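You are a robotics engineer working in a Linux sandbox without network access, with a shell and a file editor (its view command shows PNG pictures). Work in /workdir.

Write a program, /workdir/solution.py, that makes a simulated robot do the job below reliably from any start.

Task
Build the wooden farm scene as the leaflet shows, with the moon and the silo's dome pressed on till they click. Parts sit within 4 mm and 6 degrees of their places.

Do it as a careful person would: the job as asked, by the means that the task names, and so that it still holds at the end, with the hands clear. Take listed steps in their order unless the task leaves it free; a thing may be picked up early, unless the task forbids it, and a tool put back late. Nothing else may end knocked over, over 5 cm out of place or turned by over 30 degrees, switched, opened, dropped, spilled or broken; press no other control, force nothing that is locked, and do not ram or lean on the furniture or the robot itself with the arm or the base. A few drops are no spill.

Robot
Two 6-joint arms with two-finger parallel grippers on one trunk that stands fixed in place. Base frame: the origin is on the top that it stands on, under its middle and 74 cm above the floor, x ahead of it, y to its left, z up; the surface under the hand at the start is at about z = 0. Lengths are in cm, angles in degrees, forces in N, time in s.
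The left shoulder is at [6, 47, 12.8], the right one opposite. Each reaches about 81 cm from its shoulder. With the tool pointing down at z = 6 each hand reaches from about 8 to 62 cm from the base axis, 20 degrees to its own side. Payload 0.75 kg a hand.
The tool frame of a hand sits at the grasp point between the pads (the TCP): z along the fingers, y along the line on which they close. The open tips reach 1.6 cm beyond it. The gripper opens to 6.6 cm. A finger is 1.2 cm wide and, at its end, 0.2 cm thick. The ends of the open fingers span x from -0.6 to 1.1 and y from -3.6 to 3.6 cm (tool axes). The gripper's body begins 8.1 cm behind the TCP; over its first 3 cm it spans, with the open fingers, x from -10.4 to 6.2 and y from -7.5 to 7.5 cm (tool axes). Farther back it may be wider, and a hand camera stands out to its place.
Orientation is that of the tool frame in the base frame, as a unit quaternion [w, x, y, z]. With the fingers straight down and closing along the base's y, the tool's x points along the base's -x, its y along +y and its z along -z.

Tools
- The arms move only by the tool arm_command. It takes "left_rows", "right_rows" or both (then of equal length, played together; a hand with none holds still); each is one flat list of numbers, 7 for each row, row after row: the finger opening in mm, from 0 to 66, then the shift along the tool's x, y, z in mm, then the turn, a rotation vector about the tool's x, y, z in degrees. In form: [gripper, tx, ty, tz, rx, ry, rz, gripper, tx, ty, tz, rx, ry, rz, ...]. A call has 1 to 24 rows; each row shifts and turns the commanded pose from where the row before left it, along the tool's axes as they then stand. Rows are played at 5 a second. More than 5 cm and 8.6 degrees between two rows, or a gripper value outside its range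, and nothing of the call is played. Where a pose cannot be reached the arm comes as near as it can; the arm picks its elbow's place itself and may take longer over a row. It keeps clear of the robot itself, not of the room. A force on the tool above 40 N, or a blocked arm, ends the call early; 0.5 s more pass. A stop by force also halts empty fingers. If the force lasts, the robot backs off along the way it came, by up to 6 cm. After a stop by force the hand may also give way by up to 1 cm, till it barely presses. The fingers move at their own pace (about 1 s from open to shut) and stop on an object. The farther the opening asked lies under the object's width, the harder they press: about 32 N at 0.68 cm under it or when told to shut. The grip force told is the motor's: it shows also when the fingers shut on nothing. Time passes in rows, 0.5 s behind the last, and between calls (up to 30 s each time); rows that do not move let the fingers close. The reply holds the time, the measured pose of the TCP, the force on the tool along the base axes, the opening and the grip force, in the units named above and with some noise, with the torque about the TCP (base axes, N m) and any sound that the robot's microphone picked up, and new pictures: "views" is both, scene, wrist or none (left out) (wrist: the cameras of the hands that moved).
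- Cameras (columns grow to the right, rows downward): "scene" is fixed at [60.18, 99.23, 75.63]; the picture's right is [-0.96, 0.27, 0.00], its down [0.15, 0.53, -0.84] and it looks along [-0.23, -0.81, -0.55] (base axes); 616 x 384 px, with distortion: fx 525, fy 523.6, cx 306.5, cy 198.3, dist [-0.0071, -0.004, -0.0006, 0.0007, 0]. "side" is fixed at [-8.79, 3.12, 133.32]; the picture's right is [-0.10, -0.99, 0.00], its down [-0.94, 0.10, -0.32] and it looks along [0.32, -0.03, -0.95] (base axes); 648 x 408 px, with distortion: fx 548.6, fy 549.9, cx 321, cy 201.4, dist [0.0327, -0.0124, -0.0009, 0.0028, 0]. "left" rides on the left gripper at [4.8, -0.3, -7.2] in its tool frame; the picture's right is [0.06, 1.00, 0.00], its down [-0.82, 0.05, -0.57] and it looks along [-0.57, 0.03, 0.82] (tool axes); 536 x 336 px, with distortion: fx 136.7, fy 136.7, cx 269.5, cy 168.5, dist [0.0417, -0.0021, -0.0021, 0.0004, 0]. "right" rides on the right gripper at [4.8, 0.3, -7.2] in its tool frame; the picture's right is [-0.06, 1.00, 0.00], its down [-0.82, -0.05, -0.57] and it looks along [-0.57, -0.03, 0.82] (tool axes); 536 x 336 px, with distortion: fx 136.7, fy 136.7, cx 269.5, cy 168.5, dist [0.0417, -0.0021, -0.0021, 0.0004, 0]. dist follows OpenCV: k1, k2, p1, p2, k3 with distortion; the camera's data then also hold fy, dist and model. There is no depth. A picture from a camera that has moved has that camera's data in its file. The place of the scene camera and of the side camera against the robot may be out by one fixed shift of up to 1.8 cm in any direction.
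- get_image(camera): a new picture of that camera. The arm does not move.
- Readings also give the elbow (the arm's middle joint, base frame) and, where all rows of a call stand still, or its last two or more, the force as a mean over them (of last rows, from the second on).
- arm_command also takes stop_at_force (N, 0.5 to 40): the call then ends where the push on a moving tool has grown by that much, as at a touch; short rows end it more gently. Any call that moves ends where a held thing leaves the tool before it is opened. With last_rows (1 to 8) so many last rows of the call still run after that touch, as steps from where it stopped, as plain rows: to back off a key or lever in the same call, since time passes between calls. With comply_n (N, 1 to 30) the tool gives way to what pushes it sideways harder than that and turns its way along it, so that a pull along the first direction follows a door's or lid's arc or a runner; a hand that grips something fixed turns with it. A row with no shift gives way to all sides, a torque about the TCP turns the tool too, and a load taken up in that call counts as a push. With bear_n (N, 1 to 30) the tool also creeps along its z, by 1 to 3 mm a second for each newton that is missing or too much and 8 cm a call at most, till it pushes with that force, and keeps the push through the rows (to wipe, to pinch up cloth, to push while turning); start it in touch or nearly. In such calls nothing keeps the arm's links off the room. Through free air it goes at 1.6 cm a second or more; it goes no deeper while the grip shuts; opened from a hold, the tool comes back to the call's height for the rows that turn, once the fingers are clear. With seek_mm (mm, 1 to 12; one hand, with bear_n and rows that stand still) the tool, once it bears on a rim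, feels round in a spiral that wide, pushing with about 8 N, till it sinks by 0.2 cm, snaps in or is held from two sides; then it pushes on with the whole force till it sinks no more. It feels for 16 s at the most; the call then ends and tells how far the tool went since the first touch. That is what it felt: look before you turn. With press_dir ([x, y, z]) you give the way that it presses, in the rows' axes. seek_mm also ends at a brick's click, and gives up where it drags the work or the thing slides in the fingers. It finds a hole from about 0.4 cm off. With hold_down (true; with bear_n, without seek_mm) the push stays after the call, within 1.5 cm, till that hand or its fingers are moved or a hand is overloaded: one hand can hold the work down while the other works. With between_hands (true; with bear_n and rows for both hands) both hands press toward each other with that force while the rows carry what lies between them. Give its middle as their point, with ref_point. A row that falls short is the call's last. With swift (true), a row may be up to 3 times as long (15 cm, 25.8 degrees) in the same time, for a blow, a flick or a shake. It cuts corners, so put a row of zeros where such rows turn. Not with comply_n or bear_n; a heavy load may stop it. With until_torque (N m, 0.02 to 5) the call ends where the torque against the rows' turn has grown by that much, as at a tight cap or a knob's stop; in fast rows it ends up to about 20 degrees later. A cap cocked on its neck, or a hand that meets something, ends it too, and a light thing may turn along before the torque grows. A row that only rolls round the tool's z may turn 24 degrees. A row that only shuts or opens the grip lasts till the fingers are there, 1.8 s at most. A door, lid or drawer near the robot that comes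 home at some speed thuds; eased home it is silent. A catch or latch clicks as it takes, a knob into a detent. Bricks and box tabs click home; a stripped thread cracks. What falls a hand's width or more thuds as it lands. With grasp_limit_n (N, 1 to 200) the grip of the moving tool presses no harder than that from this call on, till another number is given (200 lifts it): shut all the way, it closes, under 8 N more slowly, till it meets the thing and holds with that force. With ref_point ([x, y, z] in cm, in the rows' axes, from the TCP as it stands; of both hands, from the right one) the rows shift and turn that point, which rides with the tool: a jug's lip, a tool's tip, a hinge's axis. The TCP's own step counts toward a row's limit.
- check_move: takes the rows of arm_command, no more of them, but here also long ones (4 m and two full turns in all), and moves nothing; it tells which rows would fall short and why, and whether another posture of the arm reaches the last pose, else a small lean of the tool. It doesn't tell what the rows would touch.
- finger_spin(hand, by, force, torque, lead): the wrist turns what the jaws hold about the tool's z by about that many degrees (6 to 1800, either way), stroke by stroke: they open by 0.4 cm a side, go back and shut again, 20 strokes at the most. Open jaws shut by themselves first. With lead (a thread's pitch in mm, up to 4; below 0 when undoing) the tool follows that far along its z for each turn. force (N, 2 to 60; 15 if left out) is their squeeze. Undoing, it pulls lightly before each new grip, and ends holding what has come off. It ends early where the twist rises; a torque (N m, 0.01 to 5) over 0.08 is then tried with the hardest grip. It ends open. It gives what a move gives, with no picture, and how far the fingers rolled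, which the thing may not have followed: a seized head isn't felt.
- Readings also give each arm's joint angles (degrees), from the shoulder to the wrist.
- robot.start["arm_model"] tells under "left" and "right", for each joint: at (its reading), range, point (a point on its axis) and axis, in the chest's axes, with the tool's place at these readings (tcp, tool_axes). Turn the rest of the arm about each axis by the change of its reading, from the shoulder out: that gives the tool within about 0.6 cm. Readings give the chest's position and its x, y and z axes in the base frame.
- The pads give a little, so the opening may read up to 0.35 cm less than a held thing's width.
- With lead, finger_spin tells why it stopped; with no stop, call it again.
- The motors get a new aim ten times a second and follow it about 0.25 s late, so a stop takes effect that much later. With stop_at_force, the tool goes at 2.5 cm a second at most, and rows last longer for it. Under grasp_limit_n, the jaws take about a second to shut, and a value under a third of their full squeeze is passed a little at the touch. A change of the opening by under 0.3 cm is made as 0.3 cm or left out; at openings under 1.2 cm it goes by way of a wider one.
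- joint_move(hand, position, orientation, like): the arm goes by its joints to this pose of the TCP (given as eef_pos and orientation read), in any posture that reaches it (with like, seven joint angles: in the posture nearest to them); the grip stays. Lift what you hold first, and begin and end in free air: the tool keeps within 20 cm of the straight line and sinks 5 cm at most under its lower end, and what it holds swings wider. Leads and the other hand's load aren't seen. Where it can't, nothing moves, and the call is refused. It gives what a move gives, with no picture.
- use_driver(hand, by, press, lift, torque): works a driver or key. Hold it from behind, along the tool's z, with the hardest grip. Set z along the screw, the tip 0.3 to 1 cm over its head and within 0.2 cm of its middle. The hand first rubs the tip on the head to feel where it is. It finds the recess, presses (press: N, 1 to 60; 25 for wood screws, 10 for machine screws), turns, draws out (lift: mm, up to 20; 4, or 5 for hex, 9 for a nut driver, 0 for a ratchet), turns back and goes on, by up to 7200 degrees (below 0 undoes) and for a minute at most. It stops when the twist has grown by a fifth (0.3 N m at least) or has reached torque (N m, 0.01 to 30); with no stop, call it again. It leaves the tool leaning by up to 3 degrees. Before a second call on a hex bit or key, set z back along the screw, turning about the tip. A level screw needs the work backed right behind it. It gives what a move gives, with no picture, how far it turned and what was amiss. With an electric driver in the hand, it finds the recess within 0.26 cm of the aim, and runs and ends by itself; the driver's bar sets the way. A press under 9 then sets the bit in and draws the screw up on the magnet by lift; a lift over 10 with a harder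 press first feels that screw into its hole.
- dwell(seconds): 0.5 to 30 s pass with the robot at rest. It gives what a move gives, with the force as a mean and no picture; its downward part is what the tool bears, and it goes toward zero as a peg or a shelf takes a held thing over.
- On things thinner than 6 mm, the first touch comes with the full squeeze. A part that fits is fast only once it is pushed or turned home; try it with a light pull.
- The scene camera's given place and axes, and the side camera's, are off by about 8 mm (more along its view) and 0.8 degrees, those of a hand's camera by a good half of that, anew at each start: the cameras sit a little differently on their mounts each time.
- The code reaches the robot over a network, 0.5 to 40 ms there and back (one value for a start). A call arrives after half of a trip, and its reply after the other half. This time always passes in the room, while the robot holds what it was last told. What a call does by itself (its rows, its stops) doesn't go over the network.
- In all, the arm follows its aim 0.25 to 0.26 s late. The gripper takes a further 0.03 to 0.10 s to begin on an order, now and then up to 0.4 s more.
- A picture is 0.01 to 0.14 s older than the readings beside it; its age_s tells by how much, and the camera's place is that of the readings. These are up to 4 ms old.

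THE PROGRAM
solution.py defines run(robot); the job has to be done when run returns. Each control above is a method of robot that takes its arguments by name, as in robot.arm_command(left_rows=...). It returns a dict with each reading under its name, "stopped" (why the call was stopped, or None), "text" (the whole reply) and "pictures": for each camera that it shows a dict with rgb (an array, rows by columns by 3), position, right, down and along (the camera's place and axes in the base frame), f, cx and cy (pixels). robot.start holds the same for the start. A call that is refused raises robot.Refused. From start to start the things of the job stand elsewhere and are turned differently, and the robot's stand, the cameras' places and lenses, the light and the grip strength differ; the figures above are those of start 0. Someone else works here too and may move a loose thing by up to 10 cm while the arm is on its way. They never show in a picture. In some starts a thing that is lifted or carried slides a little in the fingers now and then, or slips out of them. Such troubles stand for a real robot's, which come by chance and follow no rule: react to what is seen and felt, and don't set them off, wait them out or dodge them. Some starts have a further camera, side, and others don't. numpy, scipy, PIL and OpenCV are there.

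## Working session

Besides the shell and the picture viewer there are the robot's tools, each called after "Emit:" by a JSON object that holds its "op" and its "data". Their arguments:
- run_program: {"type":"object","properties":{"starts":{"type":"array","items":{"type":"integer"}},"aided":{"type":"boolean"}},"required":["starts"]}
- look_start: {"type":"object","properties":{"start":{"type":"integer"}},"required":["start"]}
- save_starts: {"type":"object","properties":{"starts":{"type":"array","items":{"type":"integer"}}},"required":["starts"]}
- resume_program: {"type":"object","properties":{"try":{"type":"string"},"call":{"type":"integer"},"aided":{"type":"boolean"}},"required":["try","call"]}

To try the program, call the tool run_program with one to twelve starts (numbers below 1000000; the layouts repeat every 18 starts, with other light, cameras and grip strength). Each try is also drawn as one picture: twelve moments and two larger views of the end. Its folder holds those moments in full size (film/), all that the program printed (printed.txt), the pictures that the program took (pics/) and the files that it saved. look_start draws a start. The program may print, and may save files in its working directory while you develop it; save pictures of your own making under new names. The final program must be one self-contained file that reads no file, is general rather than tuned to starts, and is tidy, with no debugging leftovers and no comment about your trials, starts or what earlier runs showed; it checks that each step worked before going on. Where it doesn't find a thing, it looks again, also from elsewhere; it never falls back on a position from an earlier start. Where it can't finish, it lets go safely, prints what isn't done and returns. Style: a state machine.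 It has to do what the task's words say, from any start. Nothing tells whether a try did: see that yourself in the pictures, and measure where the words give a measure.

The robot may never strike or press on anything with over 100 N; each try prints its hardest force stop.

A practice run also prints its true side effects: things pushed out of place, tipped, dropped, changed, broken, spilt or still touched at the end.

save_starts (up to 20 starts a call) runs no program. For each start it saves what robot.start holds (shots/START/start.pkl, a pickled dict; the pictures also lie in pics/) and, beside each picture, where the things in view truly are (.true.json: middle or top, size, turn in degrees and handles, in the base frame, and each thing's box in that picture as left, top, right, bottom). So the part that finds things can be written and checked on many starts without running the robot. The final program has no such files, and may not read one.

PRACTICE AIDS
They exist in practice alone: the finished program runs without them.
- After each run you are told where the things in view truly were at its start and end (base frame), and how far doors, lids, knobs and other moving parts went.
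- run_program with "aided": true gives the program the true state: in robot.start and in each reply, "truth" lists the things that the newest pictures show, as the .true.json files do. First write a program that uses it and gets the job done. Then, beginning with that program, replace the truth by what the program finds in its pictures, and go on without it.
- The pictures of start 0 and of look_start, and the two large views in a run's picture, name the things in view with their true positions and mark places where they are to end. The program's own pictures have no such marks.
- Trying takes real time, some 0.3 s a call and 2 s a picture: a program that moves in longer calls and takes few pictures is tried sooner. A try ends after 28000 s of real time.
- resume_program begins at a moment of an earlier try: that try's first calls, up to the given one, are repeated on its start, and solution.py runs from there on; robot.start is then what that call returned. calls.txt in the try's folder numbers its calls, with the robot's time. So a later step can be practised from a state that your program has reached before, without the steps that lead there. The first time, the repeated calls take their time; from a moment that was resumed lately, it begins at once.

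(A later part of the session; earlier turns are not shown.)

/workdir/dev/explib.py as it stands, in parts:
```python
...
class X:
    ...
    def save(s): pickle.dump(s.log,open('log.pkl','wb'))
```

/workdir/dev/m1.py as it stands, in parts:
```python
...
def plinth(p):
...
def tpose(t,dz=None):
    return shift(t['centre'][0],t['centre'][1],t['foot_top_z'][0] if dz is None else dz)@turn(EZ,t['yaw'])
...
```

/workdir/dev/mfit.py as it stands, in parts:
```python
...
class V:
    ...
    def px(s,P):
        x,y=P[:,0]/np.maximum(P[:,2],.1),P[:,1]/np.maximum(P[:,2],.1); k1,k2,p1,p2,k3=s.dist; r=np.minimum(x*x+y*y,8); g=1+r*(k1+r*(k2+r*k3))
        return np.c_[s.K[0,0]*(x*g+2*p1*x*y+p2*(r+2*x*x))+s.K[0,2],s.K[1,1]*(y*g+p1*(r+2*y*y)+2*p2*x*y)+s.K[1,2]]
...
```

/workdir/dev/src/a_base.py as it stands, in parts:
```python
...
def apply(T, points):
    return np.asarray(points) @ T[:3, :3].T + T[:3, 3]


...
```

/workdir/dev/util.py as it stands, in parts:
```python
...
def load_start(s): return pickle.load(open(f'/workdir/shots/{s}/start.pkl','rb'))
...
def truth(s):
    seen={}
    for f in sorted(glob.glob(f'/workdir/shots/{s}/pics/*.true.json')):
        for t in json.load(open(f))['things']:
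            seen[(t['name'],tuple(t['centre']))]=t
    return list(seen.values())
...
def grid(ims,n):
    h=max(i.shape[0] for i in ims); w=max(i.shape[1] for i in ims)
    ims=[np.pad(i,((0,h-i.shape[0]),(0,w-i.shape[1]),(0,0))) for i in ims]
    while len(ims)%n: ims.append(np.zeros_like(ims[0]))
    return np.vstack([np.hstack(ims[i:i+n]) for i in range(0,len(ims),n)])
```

View /tmp/a.png

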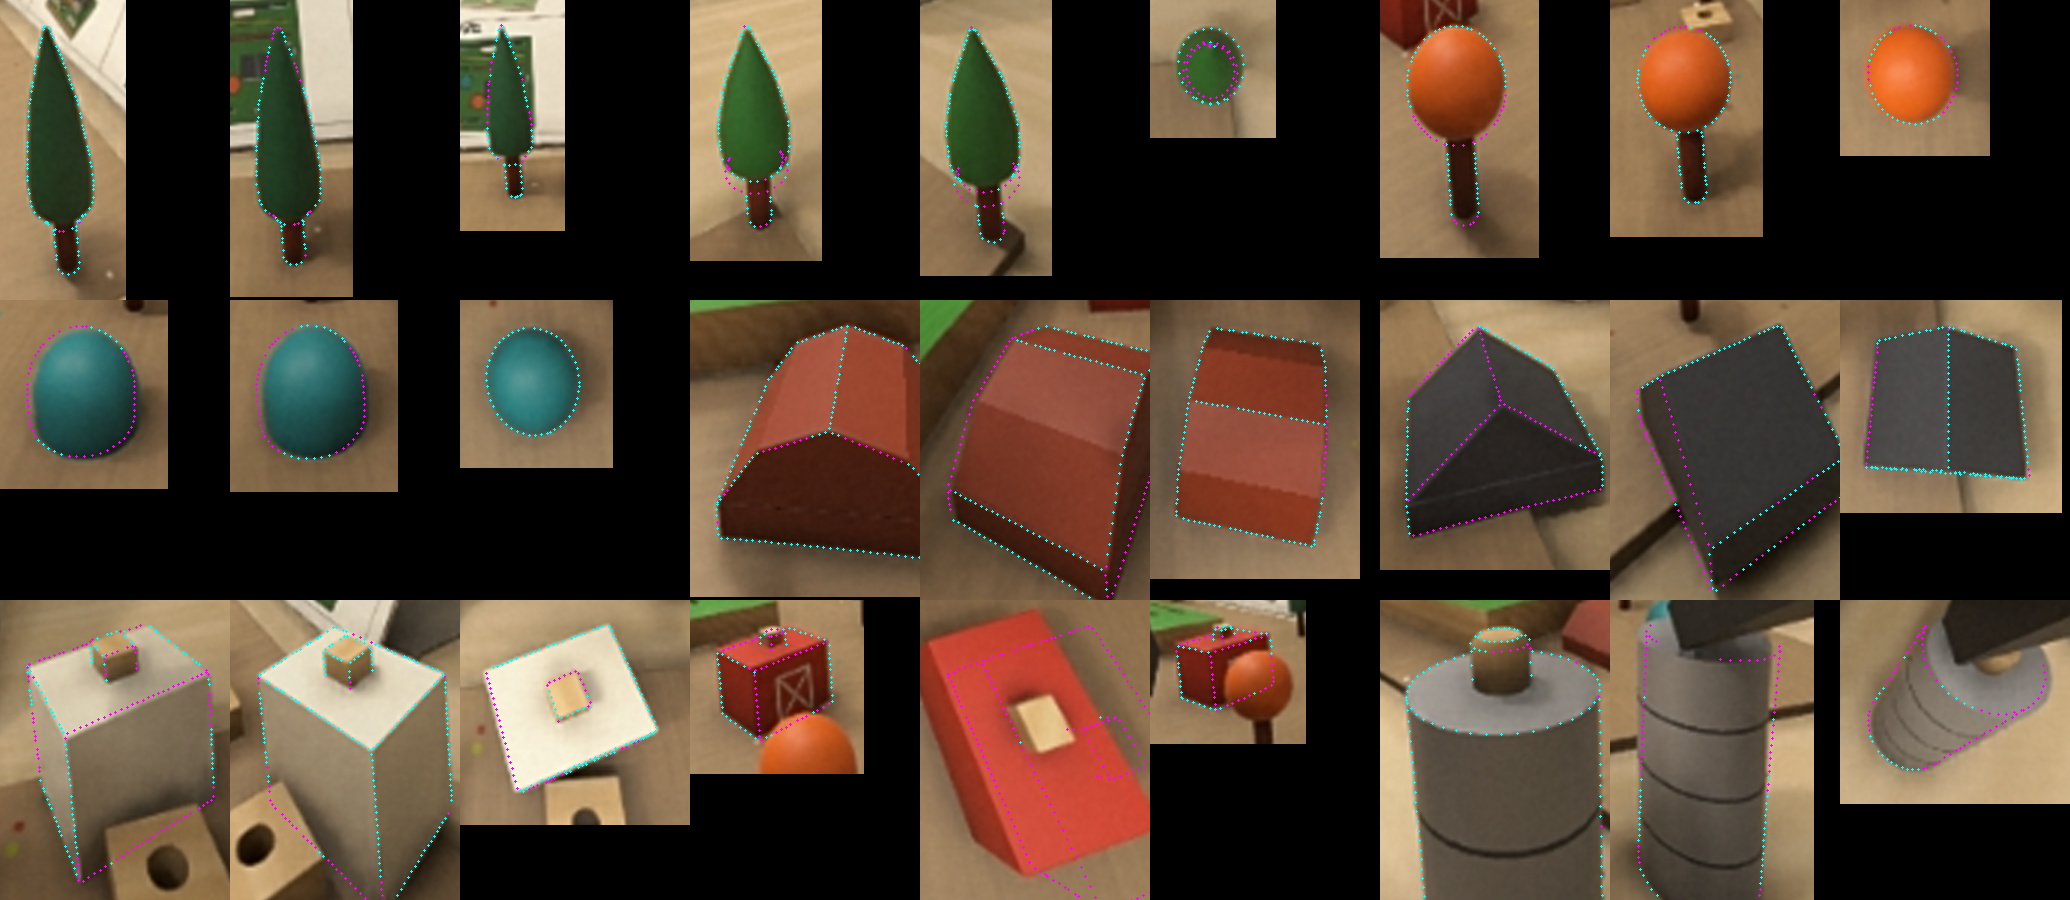

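View /tmp/b.png

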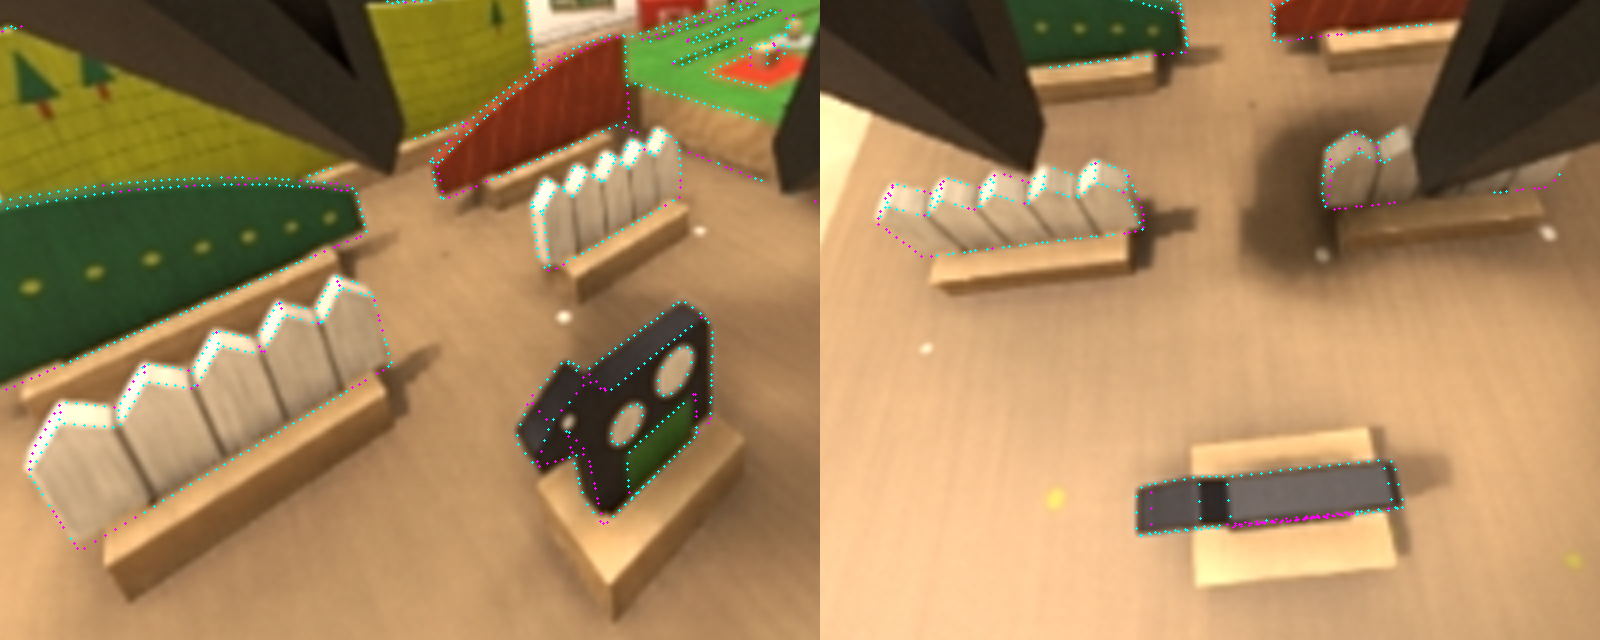

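```bash
cd /workdir/dev; cat > o1.py <<'EOF'
from m1 import *
sh=plinth(pickle.load(open('plinth.pkl','rb'))); ims=[]
for s in (0,1,3,4,5,6,9,11,12,14,15,17):
    t=truth(s); w=[a for a in t if a['name']=='wide hill'][0]['centre']; d=load_start(s)['pictures']
    v=V(d['side']); v.mask[:]=False; Tp=tpose([a for a in t if 'plinth' in a['name']][0],3.2)
    bx=[(a['centre'],a['box']) for a in json.load(open(f'/workdir/shots/{s}/pics/000_side.true.json'))['things'] if 'box' in a]
    off=np.median([np.reshape(b,(2,2)).mean(0)-v.px(apply(inv(v.T),[c]))[0] for c,b in bx],0)
    im=v.rgb.copy(); o=np.array([w[0]-39.5,w[1]-25,0]); print(s,w)
    for poly in ([(53,16,0),(68.3,16,26),(68.3,-26,26),(53,-26,0)],[(16,37,.6),(16,-42,.6),(50,-42,.6),(50,37,.6)],[(26,-44,0),(50,-44,0),(50,-64,0),(26,-64,0)]):
        cv2.polylines(im,[(v.px(apply(inv(v.T),poly+o))+off).round().astype('i4')],True,(255,0,255),1)
    ims.append(cv2.resize(im,None,fx=.75,fy=.75,interpolation=cv2.INTER_AREA))
save('/tmp/a.png',grid(ims,4))
print([[a for a in truth(s) if a['name']=='wide hill'][0]['centre'][:2] for s in range(18)])
L=pickle.load(open('/workdir/runs/003_start3/log.pkl','rb')); C=pickle.load(open('cams3.pkl','rb'))
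def rr(k,u,v,z): p=dict(L[k]['pictures']['right']); p.update(position=C[k][:3,3],right=C[k][:3,0],down=C[k][:3,1],along=C[k][:3,2]); return onz(p,(535-180-(u%306)/1.7,335-150-(v%272)/1.7),z).round(1)
print('holders',rr(9,673,489,1.7),rr(9,785,478,1.7),rr(9,896,469,1.7),rr(12,1577,507,1.7),rr(15,787,562,1.7),'corner',rr(12,1703,411,.7),'w',rr(9,763,508,1.7),rr(9,811,506,1.7))
EOF
python3 o1.py | tail -2
```

```text
[[39.5, 25.0], [44.5, 30.0], [44.5, 30.0], [44.5, 30.0], [39.5, 25.0], [43.8, 28.7], [44.5, 30.0], [39.5, 25.0], [44.8, 30.5], [44.5, 25.0], [44.5, 30.0], [44.5, 30.0], [44.5, 25.0], [44.5, 30.0], [44.5, 30.0], [44.5, 30.0], [44.5, 30.0], [44.5, 30.0]]
holders [[ 50.4 -17.    1.7]] [[ 50.4 -23.    1.7]] [[ 50.4 -29.    1.7]] [[ 50.3 -28.9   1.7]] [[ 43.9 -33.6   1.7]] corner [[ 54.8 -37.1   0.7]] w [[ 49.3 -21.7   1.7]] [[ 49.2 -24.2   1.7]]
```

View /tmp/a.png

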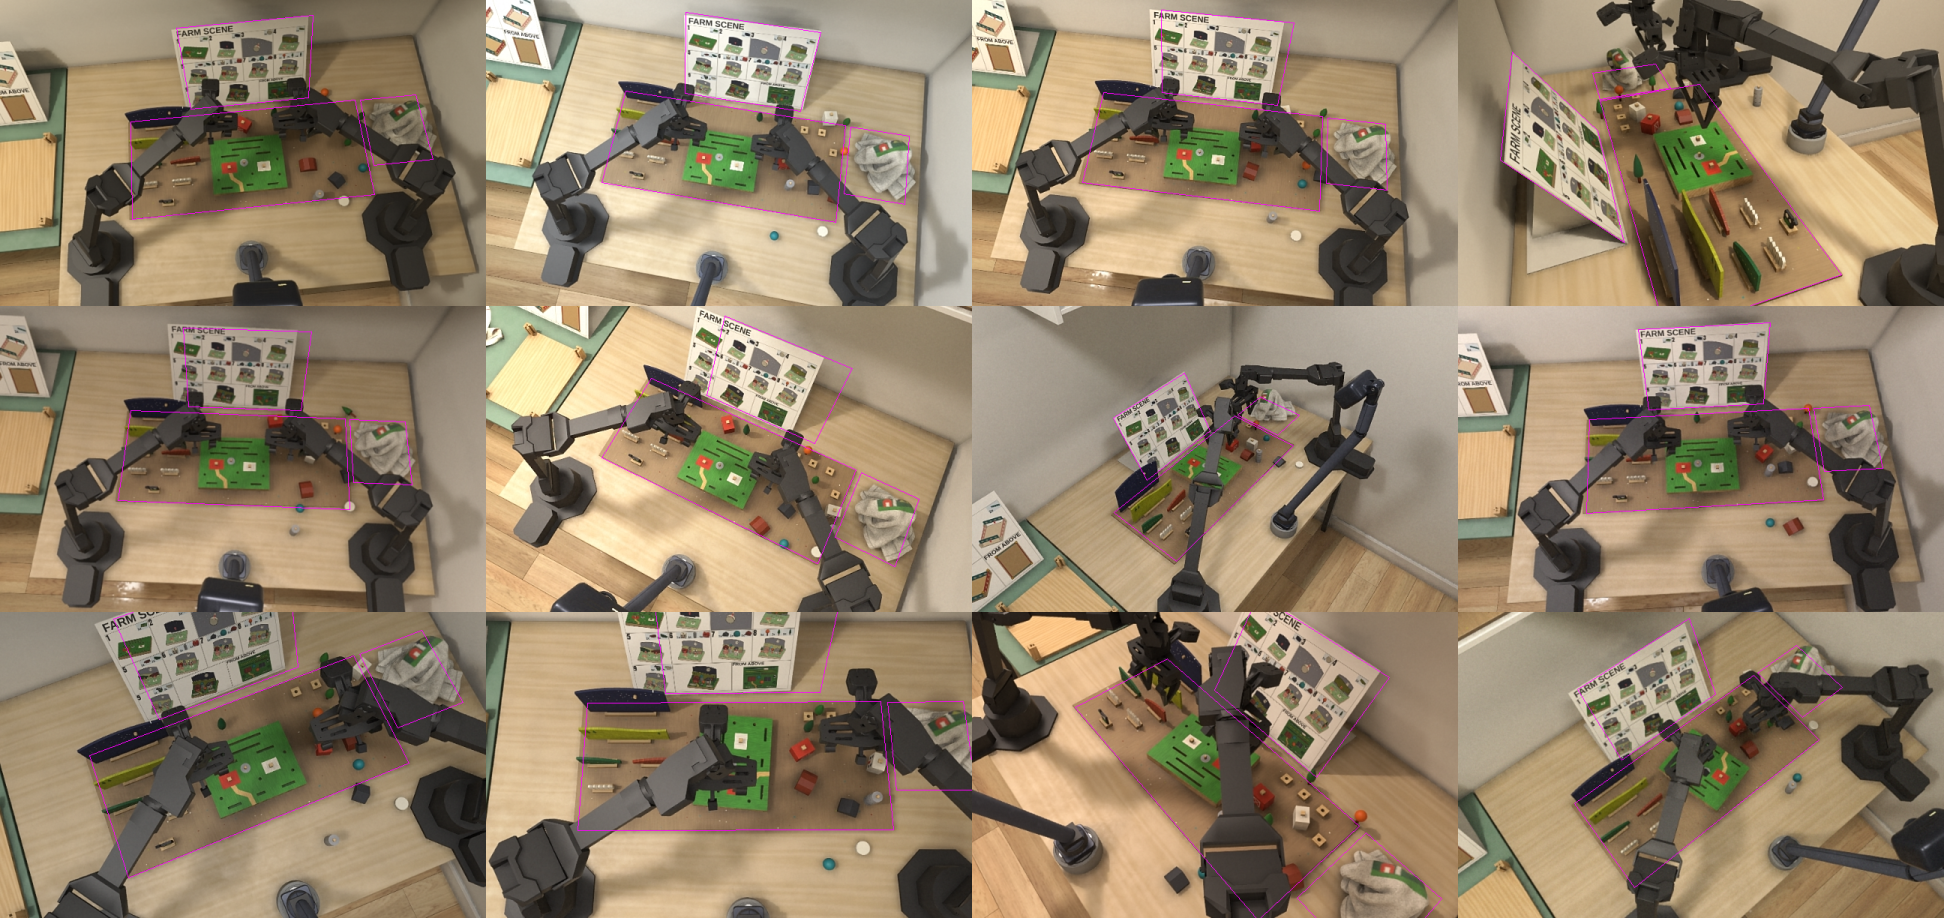

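```bash
cd /workdir && ls . dev dev/src runs && cat dev/src/a_base.py
```

```text
.:
dev
pics
runs
shots
solution.py
start0

dev:
cams3.pkl
e1.py
e2.py
e3.py
e4.py
e5.py
explib.py
f1.py
f2.py
g1.py
k1.py
k2.py
kcal.pkl
kin.py
l1.py
l2.py
m1.py
mfit.py
o1.py
plinth.pkl
r1.py
src
util.py

dev/src:
a_base.py

runs:
002_start0
003_start0
003_start3
004_start0
004_start12
005_start0
006_start0
"""Builds the wooden farm scene. Lengths are in cm; poses are 4 x 4 matrices."""
import itertools

import cv2
import numpy as np
from scipy.spatial import ConvexHull

HANDS = ("left", "right")
OTHER = {"left": "right", "right": "left"}
EX, EY, EZ = np.eye(3)
DEG = np.pi / 180


# ---------------------------------------------------------------- poses

def rot(vector):
    return cv2.Rodrigues(np.array(vector, float))[0]


def rotvec(R):
    v = np.array([R[2, 1] - R[1, 2], R[0, 2] - R[2, 0], R[1, 0] - R[0, 1]]) / 2
    sin, cos = norm(v), (R[0, 0] + R[1, 1] + R[2, 2] - 1) / 2
    if sin > 1e-6:
        return v * np.arctan2(sin, cos) / sin
    return v if cos > 0 else cv2.Rodrigues(np.array(R[:3, :3]))[0].ravel()


def pose(R=None, p=(0, 0, 0)):
    T = np.eye(4)
    if R is not None:
        T[:3, :3] = R[:3, :3]
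    T[:3, 3] = p
    return T


def shift(x=0, y=0, z=0):
    return pose(p=(x, y, z))


def turn(axis, degrees):
    return pose(rot(np.asarray(axis) * degrees * DEG))


def inv(T):
    return pose(T[:3, :3].T, -T[:3, :3].T @ T[:3, 3])


def apply(T, points):
    return np.asarray(points) @ T[:3, :3].T + T[:3, 3]


def nudge(T, d):
    """T shifted by d[:3] and turned about its own origin by d[3:], in the outer axes."""
    return pose(rot(d[3:]) @ T[:3, :3], T[:3, 3] + d[:3])


def gap(A, B):
    """The d for which nudge(B, d) is A."""
    return np.concatenate([A[:3, 3] - B[:3, 3], rotvec(A[:3, :3] @ B[:3, :3].T)])


def norm(v):
    v = np.asarray(v, float)
    return np.sqrt((v * v).sum(-1))


def unit(v):
    return np.asarray(v) / (norm(v)[..., None] + 1e-12)


def yaw_of(T):
    return np.arctan2(T[1, 0] - T[0, 1], T[0, 0] + T[1, 1]) / DEG


def tilt_of(T):
    return np.arccos(np.clip(T[2, 2], -1, 1)) / DEG


def wrap(degrees, period=360):
    return (degrees + period / 2) % period - period / 2


def quat_pose(q, p):
    w, x, y, z = unit(q)
    return pose(np.array([[1 - 2 * (y * y + z * z), 2 * (x * y - w * z), 2 * (x * z + w * y)],
                          [2 * (x * y + w * z), 1 - 2 * (x * x + z * z), 2 * (y * z - w * x)],
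                          [2 * (x * z - w * y), 2 * (y * z + w * x), 1 - 2 * (x * x + y * y)]]), p)


# ---------------------------------------------------------------- shapes

class Solid:
    """A convex body, used to find what is hidden and what would collide."""

    def __init__(self, corners):
        hull = ConvexHull(corners)
        planes = np.unique(hull.equations.round(5), axis=0)
        self.corners = np.asarray(corners, float)[hull.vertices]
        self.normals, self.offsets = planes[:, :3], planes[:, 3]
        self.low, self.high = self.corners.min(0), self.corners.max(0)
        self.centre = (self.low + self.high) / 2
        self.radius = norm(self.corners - self.centre).max()

    def distance(self, points):
        beyond = norm(np.maximum(np.maximum(self.low - points, points - self.high), 0))
        facing = (points @ self.normals.T + self.offsets).max(1)
        return np.where(beyond > 0, np.maximum(beyond, facing), facing)

    def entry(self, eye, rays, grow=0.0):
        """The share of each ray after which it enters the body; inf where it misses."""
        first = np.full(len(rays), np.inf)
        to = self.centre - eye
        near = np.flatnonzero(to @ to - (rays @ to) ** 2 / (rays * rays).sum(1) < (self.radius + 2 * grow + 0.1) ** 2)
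        if len(near):
            rate = rays[near] @ self.normals.T + 1e-12
            t = (grow - self.normals @ eye - self.offsets) / rate
            enter = np.where(rate < 0, t, 0).max(1).clip(0)
            leave = np.where(rate > 0, t, np.inf).min(1)
            first[near] = np.where(enter < leave, enter, np.inf)
        return first


class Shape:
    """A rigid thing: convex solids, and the edges that a camera can see on it."""

    def __init__(self):
        self.solids, self.edges, self.faces, self.patches = [], [], [], []

    def loft(self, rings, colour, frame=np.eye(4), top=None):
        """Adds a body through rings of points, anticlockwise about the way in which they are stacked."""
        rings = apply(frame, np.asarray(rings, float))
        levels, n = rings.shape[:2]
        points = rings.reshape(-1, 3)
        faces = [list(range(n))[::-1], list(range((levels - 1) * n, levels * n))]
        faces += [[k * n + i, k * n + (i + 1) % n, (k + 1) * n + (i + 1) % n, (k + 1) * n + i]
                  for k in range(levels - 1) for i in range(n)]
        sides = {}
        for number, face in enumerate(faces):
            corners = points[face]
            normal = unit(np.cross(corners, np.roll(corners, -1, 0)).sum(0))
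            paint = top if number == 1 and top else colour
            self.faces.append((corners, normal, paint, len(self.solids)))
            for a, b in zip(face, face[1:] + face[:1]):
                sides[a, b] = normal, paint
        self.edges += [(points[a], points[b], *sides[a, b], *sides[b, a], len(self.solids)) for a, b in sides if a < b]
        self.solids.append(Solid(points))
        return self

    def box(self, width, depth, foot, head, colour, at=(0, 0), top=None):
        return self.loft([[(*p, z) for p in rectangle(*at, width, depth)] for z in (foot, head)], colour, top=top)

    def slab(self, outline, depth, colour):
        """Adds a board whose front shows this anticlockwise outline in x and z."""
        return self.loft([[(x, y, z) for x, z in outline] for y in (depth / 2, -depth / 2)], colour)

    def lathe(self, profile, colour, frame=np.eye(4), sides=24):
        return self.loft([[(*p, z) for p in circle(0, 0, r, sides)] for r, z in profile], colour, frame)

    def paint(self, outline, frame, colour, ground, solid=0):
        """Adds a flat patch of colour, with an anticlockwise outline in the x and y of frame."""
        points = apply(frame, [(*p, 0) for p in outline])
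        self.patches.append((inv(frame), np.float32(outline), colour))
        self.edges += [(a, b, frame[:3, 2], colour, frame[:3, 2], ground, solid)
                       for a, b in zip(points, np.roll(points, -1, 0))]
        return self

    def done(self, pitch=0.15):
        """Spreads sample points along the edges, leaving out the seams between solids."""
        a, b, n1, c1, n2, c2, owner = (np.array(column) for column in zip(*self.edges))
        count = np.maximum(1, (norm(b - a) / pitch).astype(int))
        edge = np.repeat(np.arange(len(a)), count)
        share = np.concatenate([(np.arange(n) + 0.5) / n for n in count])
        points, along = a[edge] + (b - a)[edge] * share[:, None], unit(b - a)[edge]
        inward = np.stack([np.cross(n1[edge], along), np.cross(along, n2[edge])], 1)
        normals = np.stack([n1, n2], 1)[edge]
        keep = np.ones(len(points), bool)
        for (number, solid), side in itertools.product(enumerate(self.solids), (0, 1)):
            onward = points - 0.02 * inward[:, side] - 0.02 * normals[:, side]
            keep &= (owner[edge] == number) | (solid.distance(onward) > 0)
        self.points, self.along, self.inward, self.normals = points[keep], along[keep], inward[keep], normals[keep]
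        self.edge, self.share = edge[keep], share[keep]
        self.length, self.owner = (norm(b - a) / count)[self.edge], owner[self.edge]
        self.colours = np.stack([c1, c2], 1)[self.edge]
        self.marked = ((n1 * n2).sum(1) < 0.8)[self.edge] | (c1 != c2)[self.edge]
        self.corners = np.vstack([solid.corners for solid in self.solids])
        self.centre = (self.corners.min(0) + self.corners.max(0)) / 2
        self.radius = norm(self.corners - self.centre).max()
        self.height = self.corners[:, 2].max()
        return self


def rectangle(x, y, width, depth):
    return [(x + i * width / 2, y + j * depth / 2) for i, j in ((-1, -1), (1, -1), (1, 1), (-1, 1))]


def circle(x, y, radius, sides=24):
    radius *= 1 + (np.pi / sides) ** 2 / 4
    return [(x + radius * np.cos(a), y + radius * np.sin(a)) for a in np.arange(sides) * 2 * np.pi / sides]
```

```bash
cd /workdir/dev && cat kin.py explib.py util.py mfit.py
```

```text
import numpy as np
SIGN={'left':-1.,'right':1.}
UPPER,BEND,FORE,HAND=30.585,np.radians(11.227),30.0,19.975
QLO=np.array([-175,-104,2,-175,-105,-175.]);QHI=np.array([175,70,178,175,126,175.])
def Rx(a): c,s=np.cos(a),np.sin(a); return np.array([[1,0,0],[0,c,-s],[0,s,c]])
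def Ry(a): c,s=np.cos(a),np.sin(a); return np.array([[c,0,s],[0,1,0],[-s,0,c]])
def Rz(a): c,s=np.cos(a),np.sin(a); return np.array([[c,-s,0],[s,c,0],[0,0,1]])
def shoulder(h): return np.array([6,-47*SIGN[h],12.82])
def fk(h,q):
    s=SIGN[h]; a=np.radians(q)*[s,1,1,s,1,s]
    R=Rz(a[0]); e=shoulder(h)+R@Ry(a[1]+BEND)@[0,0,UPPER]
    R=R@Ry(a[1]+a[2]); w=e+R[:,2]*FORE
    R=R@Rz(a[3])@Ry(a[4])@Rz(a[5])
    return w+R[:,2]*HAND,R,e,w
def ik(h,p,R,flip=False):
    s=SIGN[h]; w=np.array(p)-R[:,2]*HAND-shoulder(h)
    d=np.linalg.norm(w)
    c=(d*d-UPPER**2-FORE**2)/(2*UPPER*FORE)
    if abs(c)>1: return None
    b=np.arccos(c); a0=np.arctan2(w[1],w[0])
    a1=np.arctan2(np.hypot(w[0],w[1]),w[2])-np.arctan2(FORE*np.sin(b),UPPER+FORE*c)-BEND
    a2=b+BEND
    M=(Rz(a0)@Ry(a1+a2)).T@R
    k=-1 if flip else 1
    a4=k*np.arccos(np.clip(M[2,2],-1,1)); a3=np.arctan2(k*M[1,2],k*M[0,2]); a5=np.arctan2(k*M[2,1],-k*M[2,0])
    return np.degrees([a0*s,a1,a2,a3*s,a4,a5*s])
import numpy as np, pickle, time
from scipy.spatial.transform import Rotation as Rot
def quatR(q): return Rot.from_quat([q[1],q[2],q[3],q[0]]).as_matrix()
def rv(v): return Rot.from_rotvec(np.radians(v)).as_matrix()
DOWN=np.diag([-1.,1,-1])
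def ori(yaw=0,pitch=0,roll=0):
    return rv([0,0,yaw])@rv([0,-pitch,0])@DOWN@rv([0,0,roll])
class X:
    def __init__(s,robot):
        s.r=robot; s.last=robot.start; s.log=[]
        s.cmd={h:(np.array(robot.start[h+'_eef_pos'],float),quatR(robot.start[h+'_orientation'])) for h in('left','right')}
        s.g={h:min(66,10*robot.start[h+'_gripper_width']) for h in ('left','right')}
    def meas(s,h): return np.array(s.last[h+'_eef_pos']),quatR(s.last[h+'_orientation'])
    def rows(s,h,p,R,step=3,turn=8):
        p0,R0=s.cmd[h]; p=np.array(p,float)
        w=Rot.from_matrix(R0.T@R).as_rotvec()
        n=int(max(1,np.ceil(np.linalg.norm(p-p0)/step),np.ceil(np.degrees(np.linalg.norm(w))/turn)))
        out=[]
        for i in range(n):
            Ri=R0@Rot.from_rotvec(w*i/n).as_matrix()
            out.append([s.g[h],*(Ri.T@(p-p0)/n*10),*np.degrees(w/n)])
        return out
    def go(s,h,p,R=None,step=3,tag='',hold=0,**kw):
        if R is None: R=s.cmd[h][1]
        rows=s.rows(h,p,R,step)+[[s.g[h],0,0,0,0,0,0]]*hold
        for i in range(0,len(rows),24):
            s.last=s.r.arm_command(**{h+'_rows':[float(v) for r in rows[i:i+24] for v in r]},**kw)
            if s.last['stopped']: break
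        s.cmd[h]=(np.array(p,float),R)
        s.report(h,tag)
    def report(s,h,tag=''):
        pm,Rm=s.meas(h); p,R=s.cmd[h]
        print(tag,h,'t',s.last['time_s'],'cmd',p.round(2),'err',(pm-p).round(2),'rot',np.degrees(Rot.from_matrix(Rm@R.T).as_rotvec()).round(1),'F',s.last[h+'_ft_force'],'w',s.last[h+'_gripper_width'],'q',s.last[h+'_joint angles'],s.last['stopped'] or '')
    def grip(s,h,g,**kw):
        s.g[h]=g; s.last=s.r.arm_command(**{h+'_rows':[g,0,0,0,0,0,0]*2},**kw); s.report(h,'grip')
    def pic(s,cam,tag=''):
        r=s.r.get_image(camera=cam); d=dict(s.last); d.update(r); d['tag']=tag; d['cam']=cam; s.log.append(d); return r
    def save(s): pickle.dump(s.log,open('log.pkl','wb'))
import numpy as np, cv2, pickle, json, glob
def load_start(s): return pickle.load(open(f'/workdir/shots/{s}/start.pkl','rb'))
def K(p): return np.array([[p['f'],0,p['cx']],[0,p.get('fy',p['f']),p['cy']],[0,0,1.]])
def Rc(p): return np.array([p['right'],p['down'],p['along']]).T
def ray(p,uv):
    x=cv2.undistortPoints(np.array(uv,float).reshape(-1,1,2),K(p),np.array(p['dist'],float)).reshape(-1,2)
    d=np.c_[x,np.ones(len(x))]@Rc(p).T
    return d/np.linalg.norm(d,axis=1)[:,None]
def onz(p,uv,z):
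    d=ray(p,uv); o=np.array(p['position']); return o+d*((z-o[2])/d[:,2])[:,None]
def tri(obs):
    A=np.zeros((3,3));b=np.zeros(3)
    for p,uv in obs:
        d=ray(p,uv)[0];M=np.eye(3)-np.outer(d,d);A+=M;b+=M@np.array(p['position'])
    return np.linalg.solve(A,b)
def truth(s):
    seen={}
    for f in sorted(glob.glob(f'/workdir/shots/{s}/pics/*.true.json')):
        for t in json.load(open(f))['things']:
            seen[(t['name'],tuple(t['centre']))]=t
    return list(seen.values())
def save(name,rgb): cv2.imwrite(name,np.ascontiguousarray(rgb[...,::-1]))
def up(im,k): return cv2.resize(im,None,fx=k,fy=k,interpolation=cv2.INTER_CUBIC)
def grid(ims,n):
    h=max(i.shape[0] for i in ims); w=max(i.shape[1] for i in ims)
    ims=[np.pad(i,((0,h-i.shape[0]),(0,w-i.shape[1]),(0,0))) for i in ims]
    while len(ims)%n: ims.append(np.zeros_like(ims[0]))
    return np.vstack([np.hstack(ims[i:i+n]) for i in range(0,len(ims),n)])
import sys; sys.path.insert(0,'/workdir/dev/src')
from a_base import *
from util import *
GAM=[2.2]
class V:
    def __init__(s,p):
        s.p=p; s.rgb=p['rgb']; s.K=K(p); s.dist=np.array(p['dist'],float)
        u,_,vt=np.linalg.svd(Rc(p)); s.T0=pose(u@vt,p['position']); s.T=s.T0.copy()
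        s.f=cv2.GaussianBlur(s.rgb.astype("f4"),(0,0),.5); s.lin=cv2.GaussianBlur((s.rgb.astype("f4")/255)**GAM[0],(0,0),.5)
        g=cv2.GaussianBlur(s.f,(0,0),1); dark=((g.max(2)<85)&(g.max(2)-g.min(2)<32)&(g[...,2]<g[...,0]+6)).astype('u1')
        dark=cv2.morphologyEx(dark,cv2.MORPH_OPEN,np.ones((5,5)))
        n,lab=cv2.connectedComponents(dark); ids=set(lab[-1])-{0}
        s.mask=cv2.dilate(np.isin(lab,list(ids)).astype('u1'),np.ones((11,11)))>0
        s.mask[:125]=False
    def px(s,P):
        x,y=P[:,0]/np.maximum(P[:,2],.1),P[:,1]/np.maximum(P[:,2],.1); k1,k2,p1,p2,k3=s.dist; r=np.minimum(x*x+y*y,8); g=1+r*(k1+r*(k2+r*k3))
        return np.c_[s.K[0,0]*(x*g+2*p1*x*y+p2*(r+2*x*x))+s.K[0,2],s.K[1,1]*(y*g+p1*(r+2*y*y)+2*p2*x*y)+s.K[1,2]]
def visible(v,sh,T,others=(),step=2):
    M=inv(v.T)@T; eye=inv(M)[:3,3]; rays=sh.points-eye
    fac=-(sh.normals*unit(rays)[:,None]).sum(2); front=fac>0
    i=np.flatnonzero((front[:,0]!=front[:,1])|(front.all(1)&sh.marked))
    uv=v.px(apply(M,sh.points[i])); h,w=v.mask.shape
    ok=(uv[:,0]>4)&(uv[:,0]<w-5)&(uv[:,1]>4)&(uv[:,1]<h-5)&(apply(M,sh.points[i])[:,2]>1); i,uv=i[ok],uv[ok]
    ok=~v.mask[uv[:,1].astype(int),uv[:,0].astype(int)]
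    for k,so in enumerate(sh.solids): ok&=(sh.owner[i]==k)|(so.entry(eye,rays[i],-.005)>.995)
    for s2,T2 in others:
        N=inv(T2)@T
        for so in s2.solids: ok&=so.entry(apply(N,eye),rays[i]@N[:3,:3].T,.05)>.98
    i,uv=i[ok],uv[ok]
    d=(v.px(apply(M,sh.points[i]+.01*sh.along[i]))-uv)/.01
    c=np.floor(np.cumsum(norm(d)*sh.length[i])/step); ok=np.diff(c,prepend=0)>0
    return i[ok],uv[ok],unit(d[ok])
def match(v,uv,t,L):
    n=np.c_[-t[:,1],t[:,0]]; s=np.arange(-L-1.5,L+1.6,.5)
    pr=sum(cv2.remap(v.lin,(uv[:,None]+s[None,:,None]*n[:,None]+k*t[:,None]).astype('f4'),None,cv2.INTER_CUBIC,borderMode=cv2.BORDER_REPLICATE) for k in(-.8,0,.8))/3
    g=norm(pr[:,3:]-pr[:,:-3]); s=(s[3:]+s[:-3])/2
    pk=(g[:,1:-1]>=g[:,2:])&(g[:,1:-1]>g[:,:-2])
    ps=255*np.clip(pr,0,1)**(1/GAM[0]); gs=norm(ps[:,3:]-ps[:,:-3]); sc=np.sqrt(gs[:,1:-1])*pk*np.exp(-.5*(s[1:-1]/L)**2); j=sc.argmax(1)+1; r=np.arange(len(j))
    a,b,c=g[r,j-1],g[r,j],g[r,j+1]
    off=s[j]+.25*np.clip((a-c)/(a-2*b+c-1e-6),-1,1)
    return uv+n*off[:,None],n,np.clip((gs[r,j]-6)/30,0,1)*(sc.max(1)>0)
def fit(views,build,par,free,Ls=(4,3,2,1.5,1.5),cams=True,prior=.5,verbose=False):
    """build(par)-> list of (shape,T,use)"""
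    par=dict(par); p0=dict(par)
    for L in Ls:
        objs=build(par); pert=[build({**par,k:par[k]+1e-3}) for k in free]
        def pts(o,o0,i):
            a=np.array([e[0] for e in o[0].edges]);b=np.array([e[1] for e in o[0].edges]); e=o0[0].edge[i]
            return apply(o[1],a[e]+(b-a)[e]*o0[0].share[i][:,None])
        dP=[[ (pts(pp[k],o,slice(None))-apply(o[1],o[0].points))/1e-3 for pp in pert] if o[2] else None for k,o in enumerate(objs)]
        nv=6*len(views); Js=[];rs=[];ws=[]
        for m,v in enumerate(views):
            v.dbg=[]
            for k,(sh,T,use) in enumerate(objs):
                if not use: continue
                i,uv,t=visible(v,sh,T,[(o[0],o[1]) for j,o in enumerate(objs) if j!=k])
                if len(i)<1: continue
                z,n,w=match(v,uv,t,L); W=apply(T,sh.points[i]); Ti=inv(v.T)
                G=np.stack([((v.px(apply(Ti,W+1e-3*e))-uv)*n).sum(1)/1e-3 for e in np.eye(3)],1)
                J=np.zeros((len(i),nv+len(free)))
                J[:,6*m:6*m+3]=-G; J[:,6*m+3:6*m+6]=-np.cross(W-v.T[:3,3],G)
                for f in range(len(free)): J[:,nv+f]=(G*dP[k][f][i]).sum(1)
                Js.append(J);rs.append(((z-uv)*n).sum(1));ws.append(w); v.dbg.append((uv,z,w))
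        J=np.vstack(Js);r=np.concatenate(rs);w=np.concatenate(ws); x=np.zeros(J.shape[1])
        P=np.r_[np.tile([.3]*3+[100]*3,len(views))*(1 if cams else 1e12),[1/prior**2*(0.01 if 'yaw' in k else 1) for k in free]]; b0=np.r_[np.zeros(nv),[p0[k]-par[k] for k in free]]
        for it in range(6):
            c=max(.3,L*.6*.7**it); ww=w/(1+((r-J@x)/c)**2)**2/.5**2
            H=J.T@(J*ww[:,None])+np.diag(P); x=np.linalg.solve(H,J.T@(ww*r)+P*b0)
        for m,v in enumerate(views): v.T=nudge(v.T,x[6*m:6*m+6])
        for f,k in enumerate(free): par[k]+=x[nv+f]
        e=np.abs(r-J@x)[w>.5]
    if verbose:
        sd=np.sqrt(np.diag(np.linalg.inv(H)))[nv:]
        print('n',len(e),'med',np.median(e).round(3),'inl',(e<.7).mean().round(2)); print(' '.join(f'{k}={par[k]:.3f}({s*1000:.0f})' for k,s in zip(free,sd)))
    return par,(w*(np.abs(r-J@x)<.7)).mean()
def draw(v,k=3,crop=True):
    im=up(v.rgb,k).copy(); U=[]
    for uv,z,w in v.dbg:
        U.append(uv)
        for a,b,c in zip(uv,z,w): cv2.circle(im,tuple(np.round((a+.5)*k-.5).astype(int)),1,(0,255,255) if c>.3 and norm(a-b)<.7 else (255,0,255),-1)
    if crop and U:
        U=np.vstack(U); lo=np.maximum(U.min(0)-10,0).astype(int)*k; hi=(U.max(0)+10).astype(int)*k; im=im[lo[1]:hi[1],lo[0]:hi[0]]
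    return im[::-1,::-1]
```

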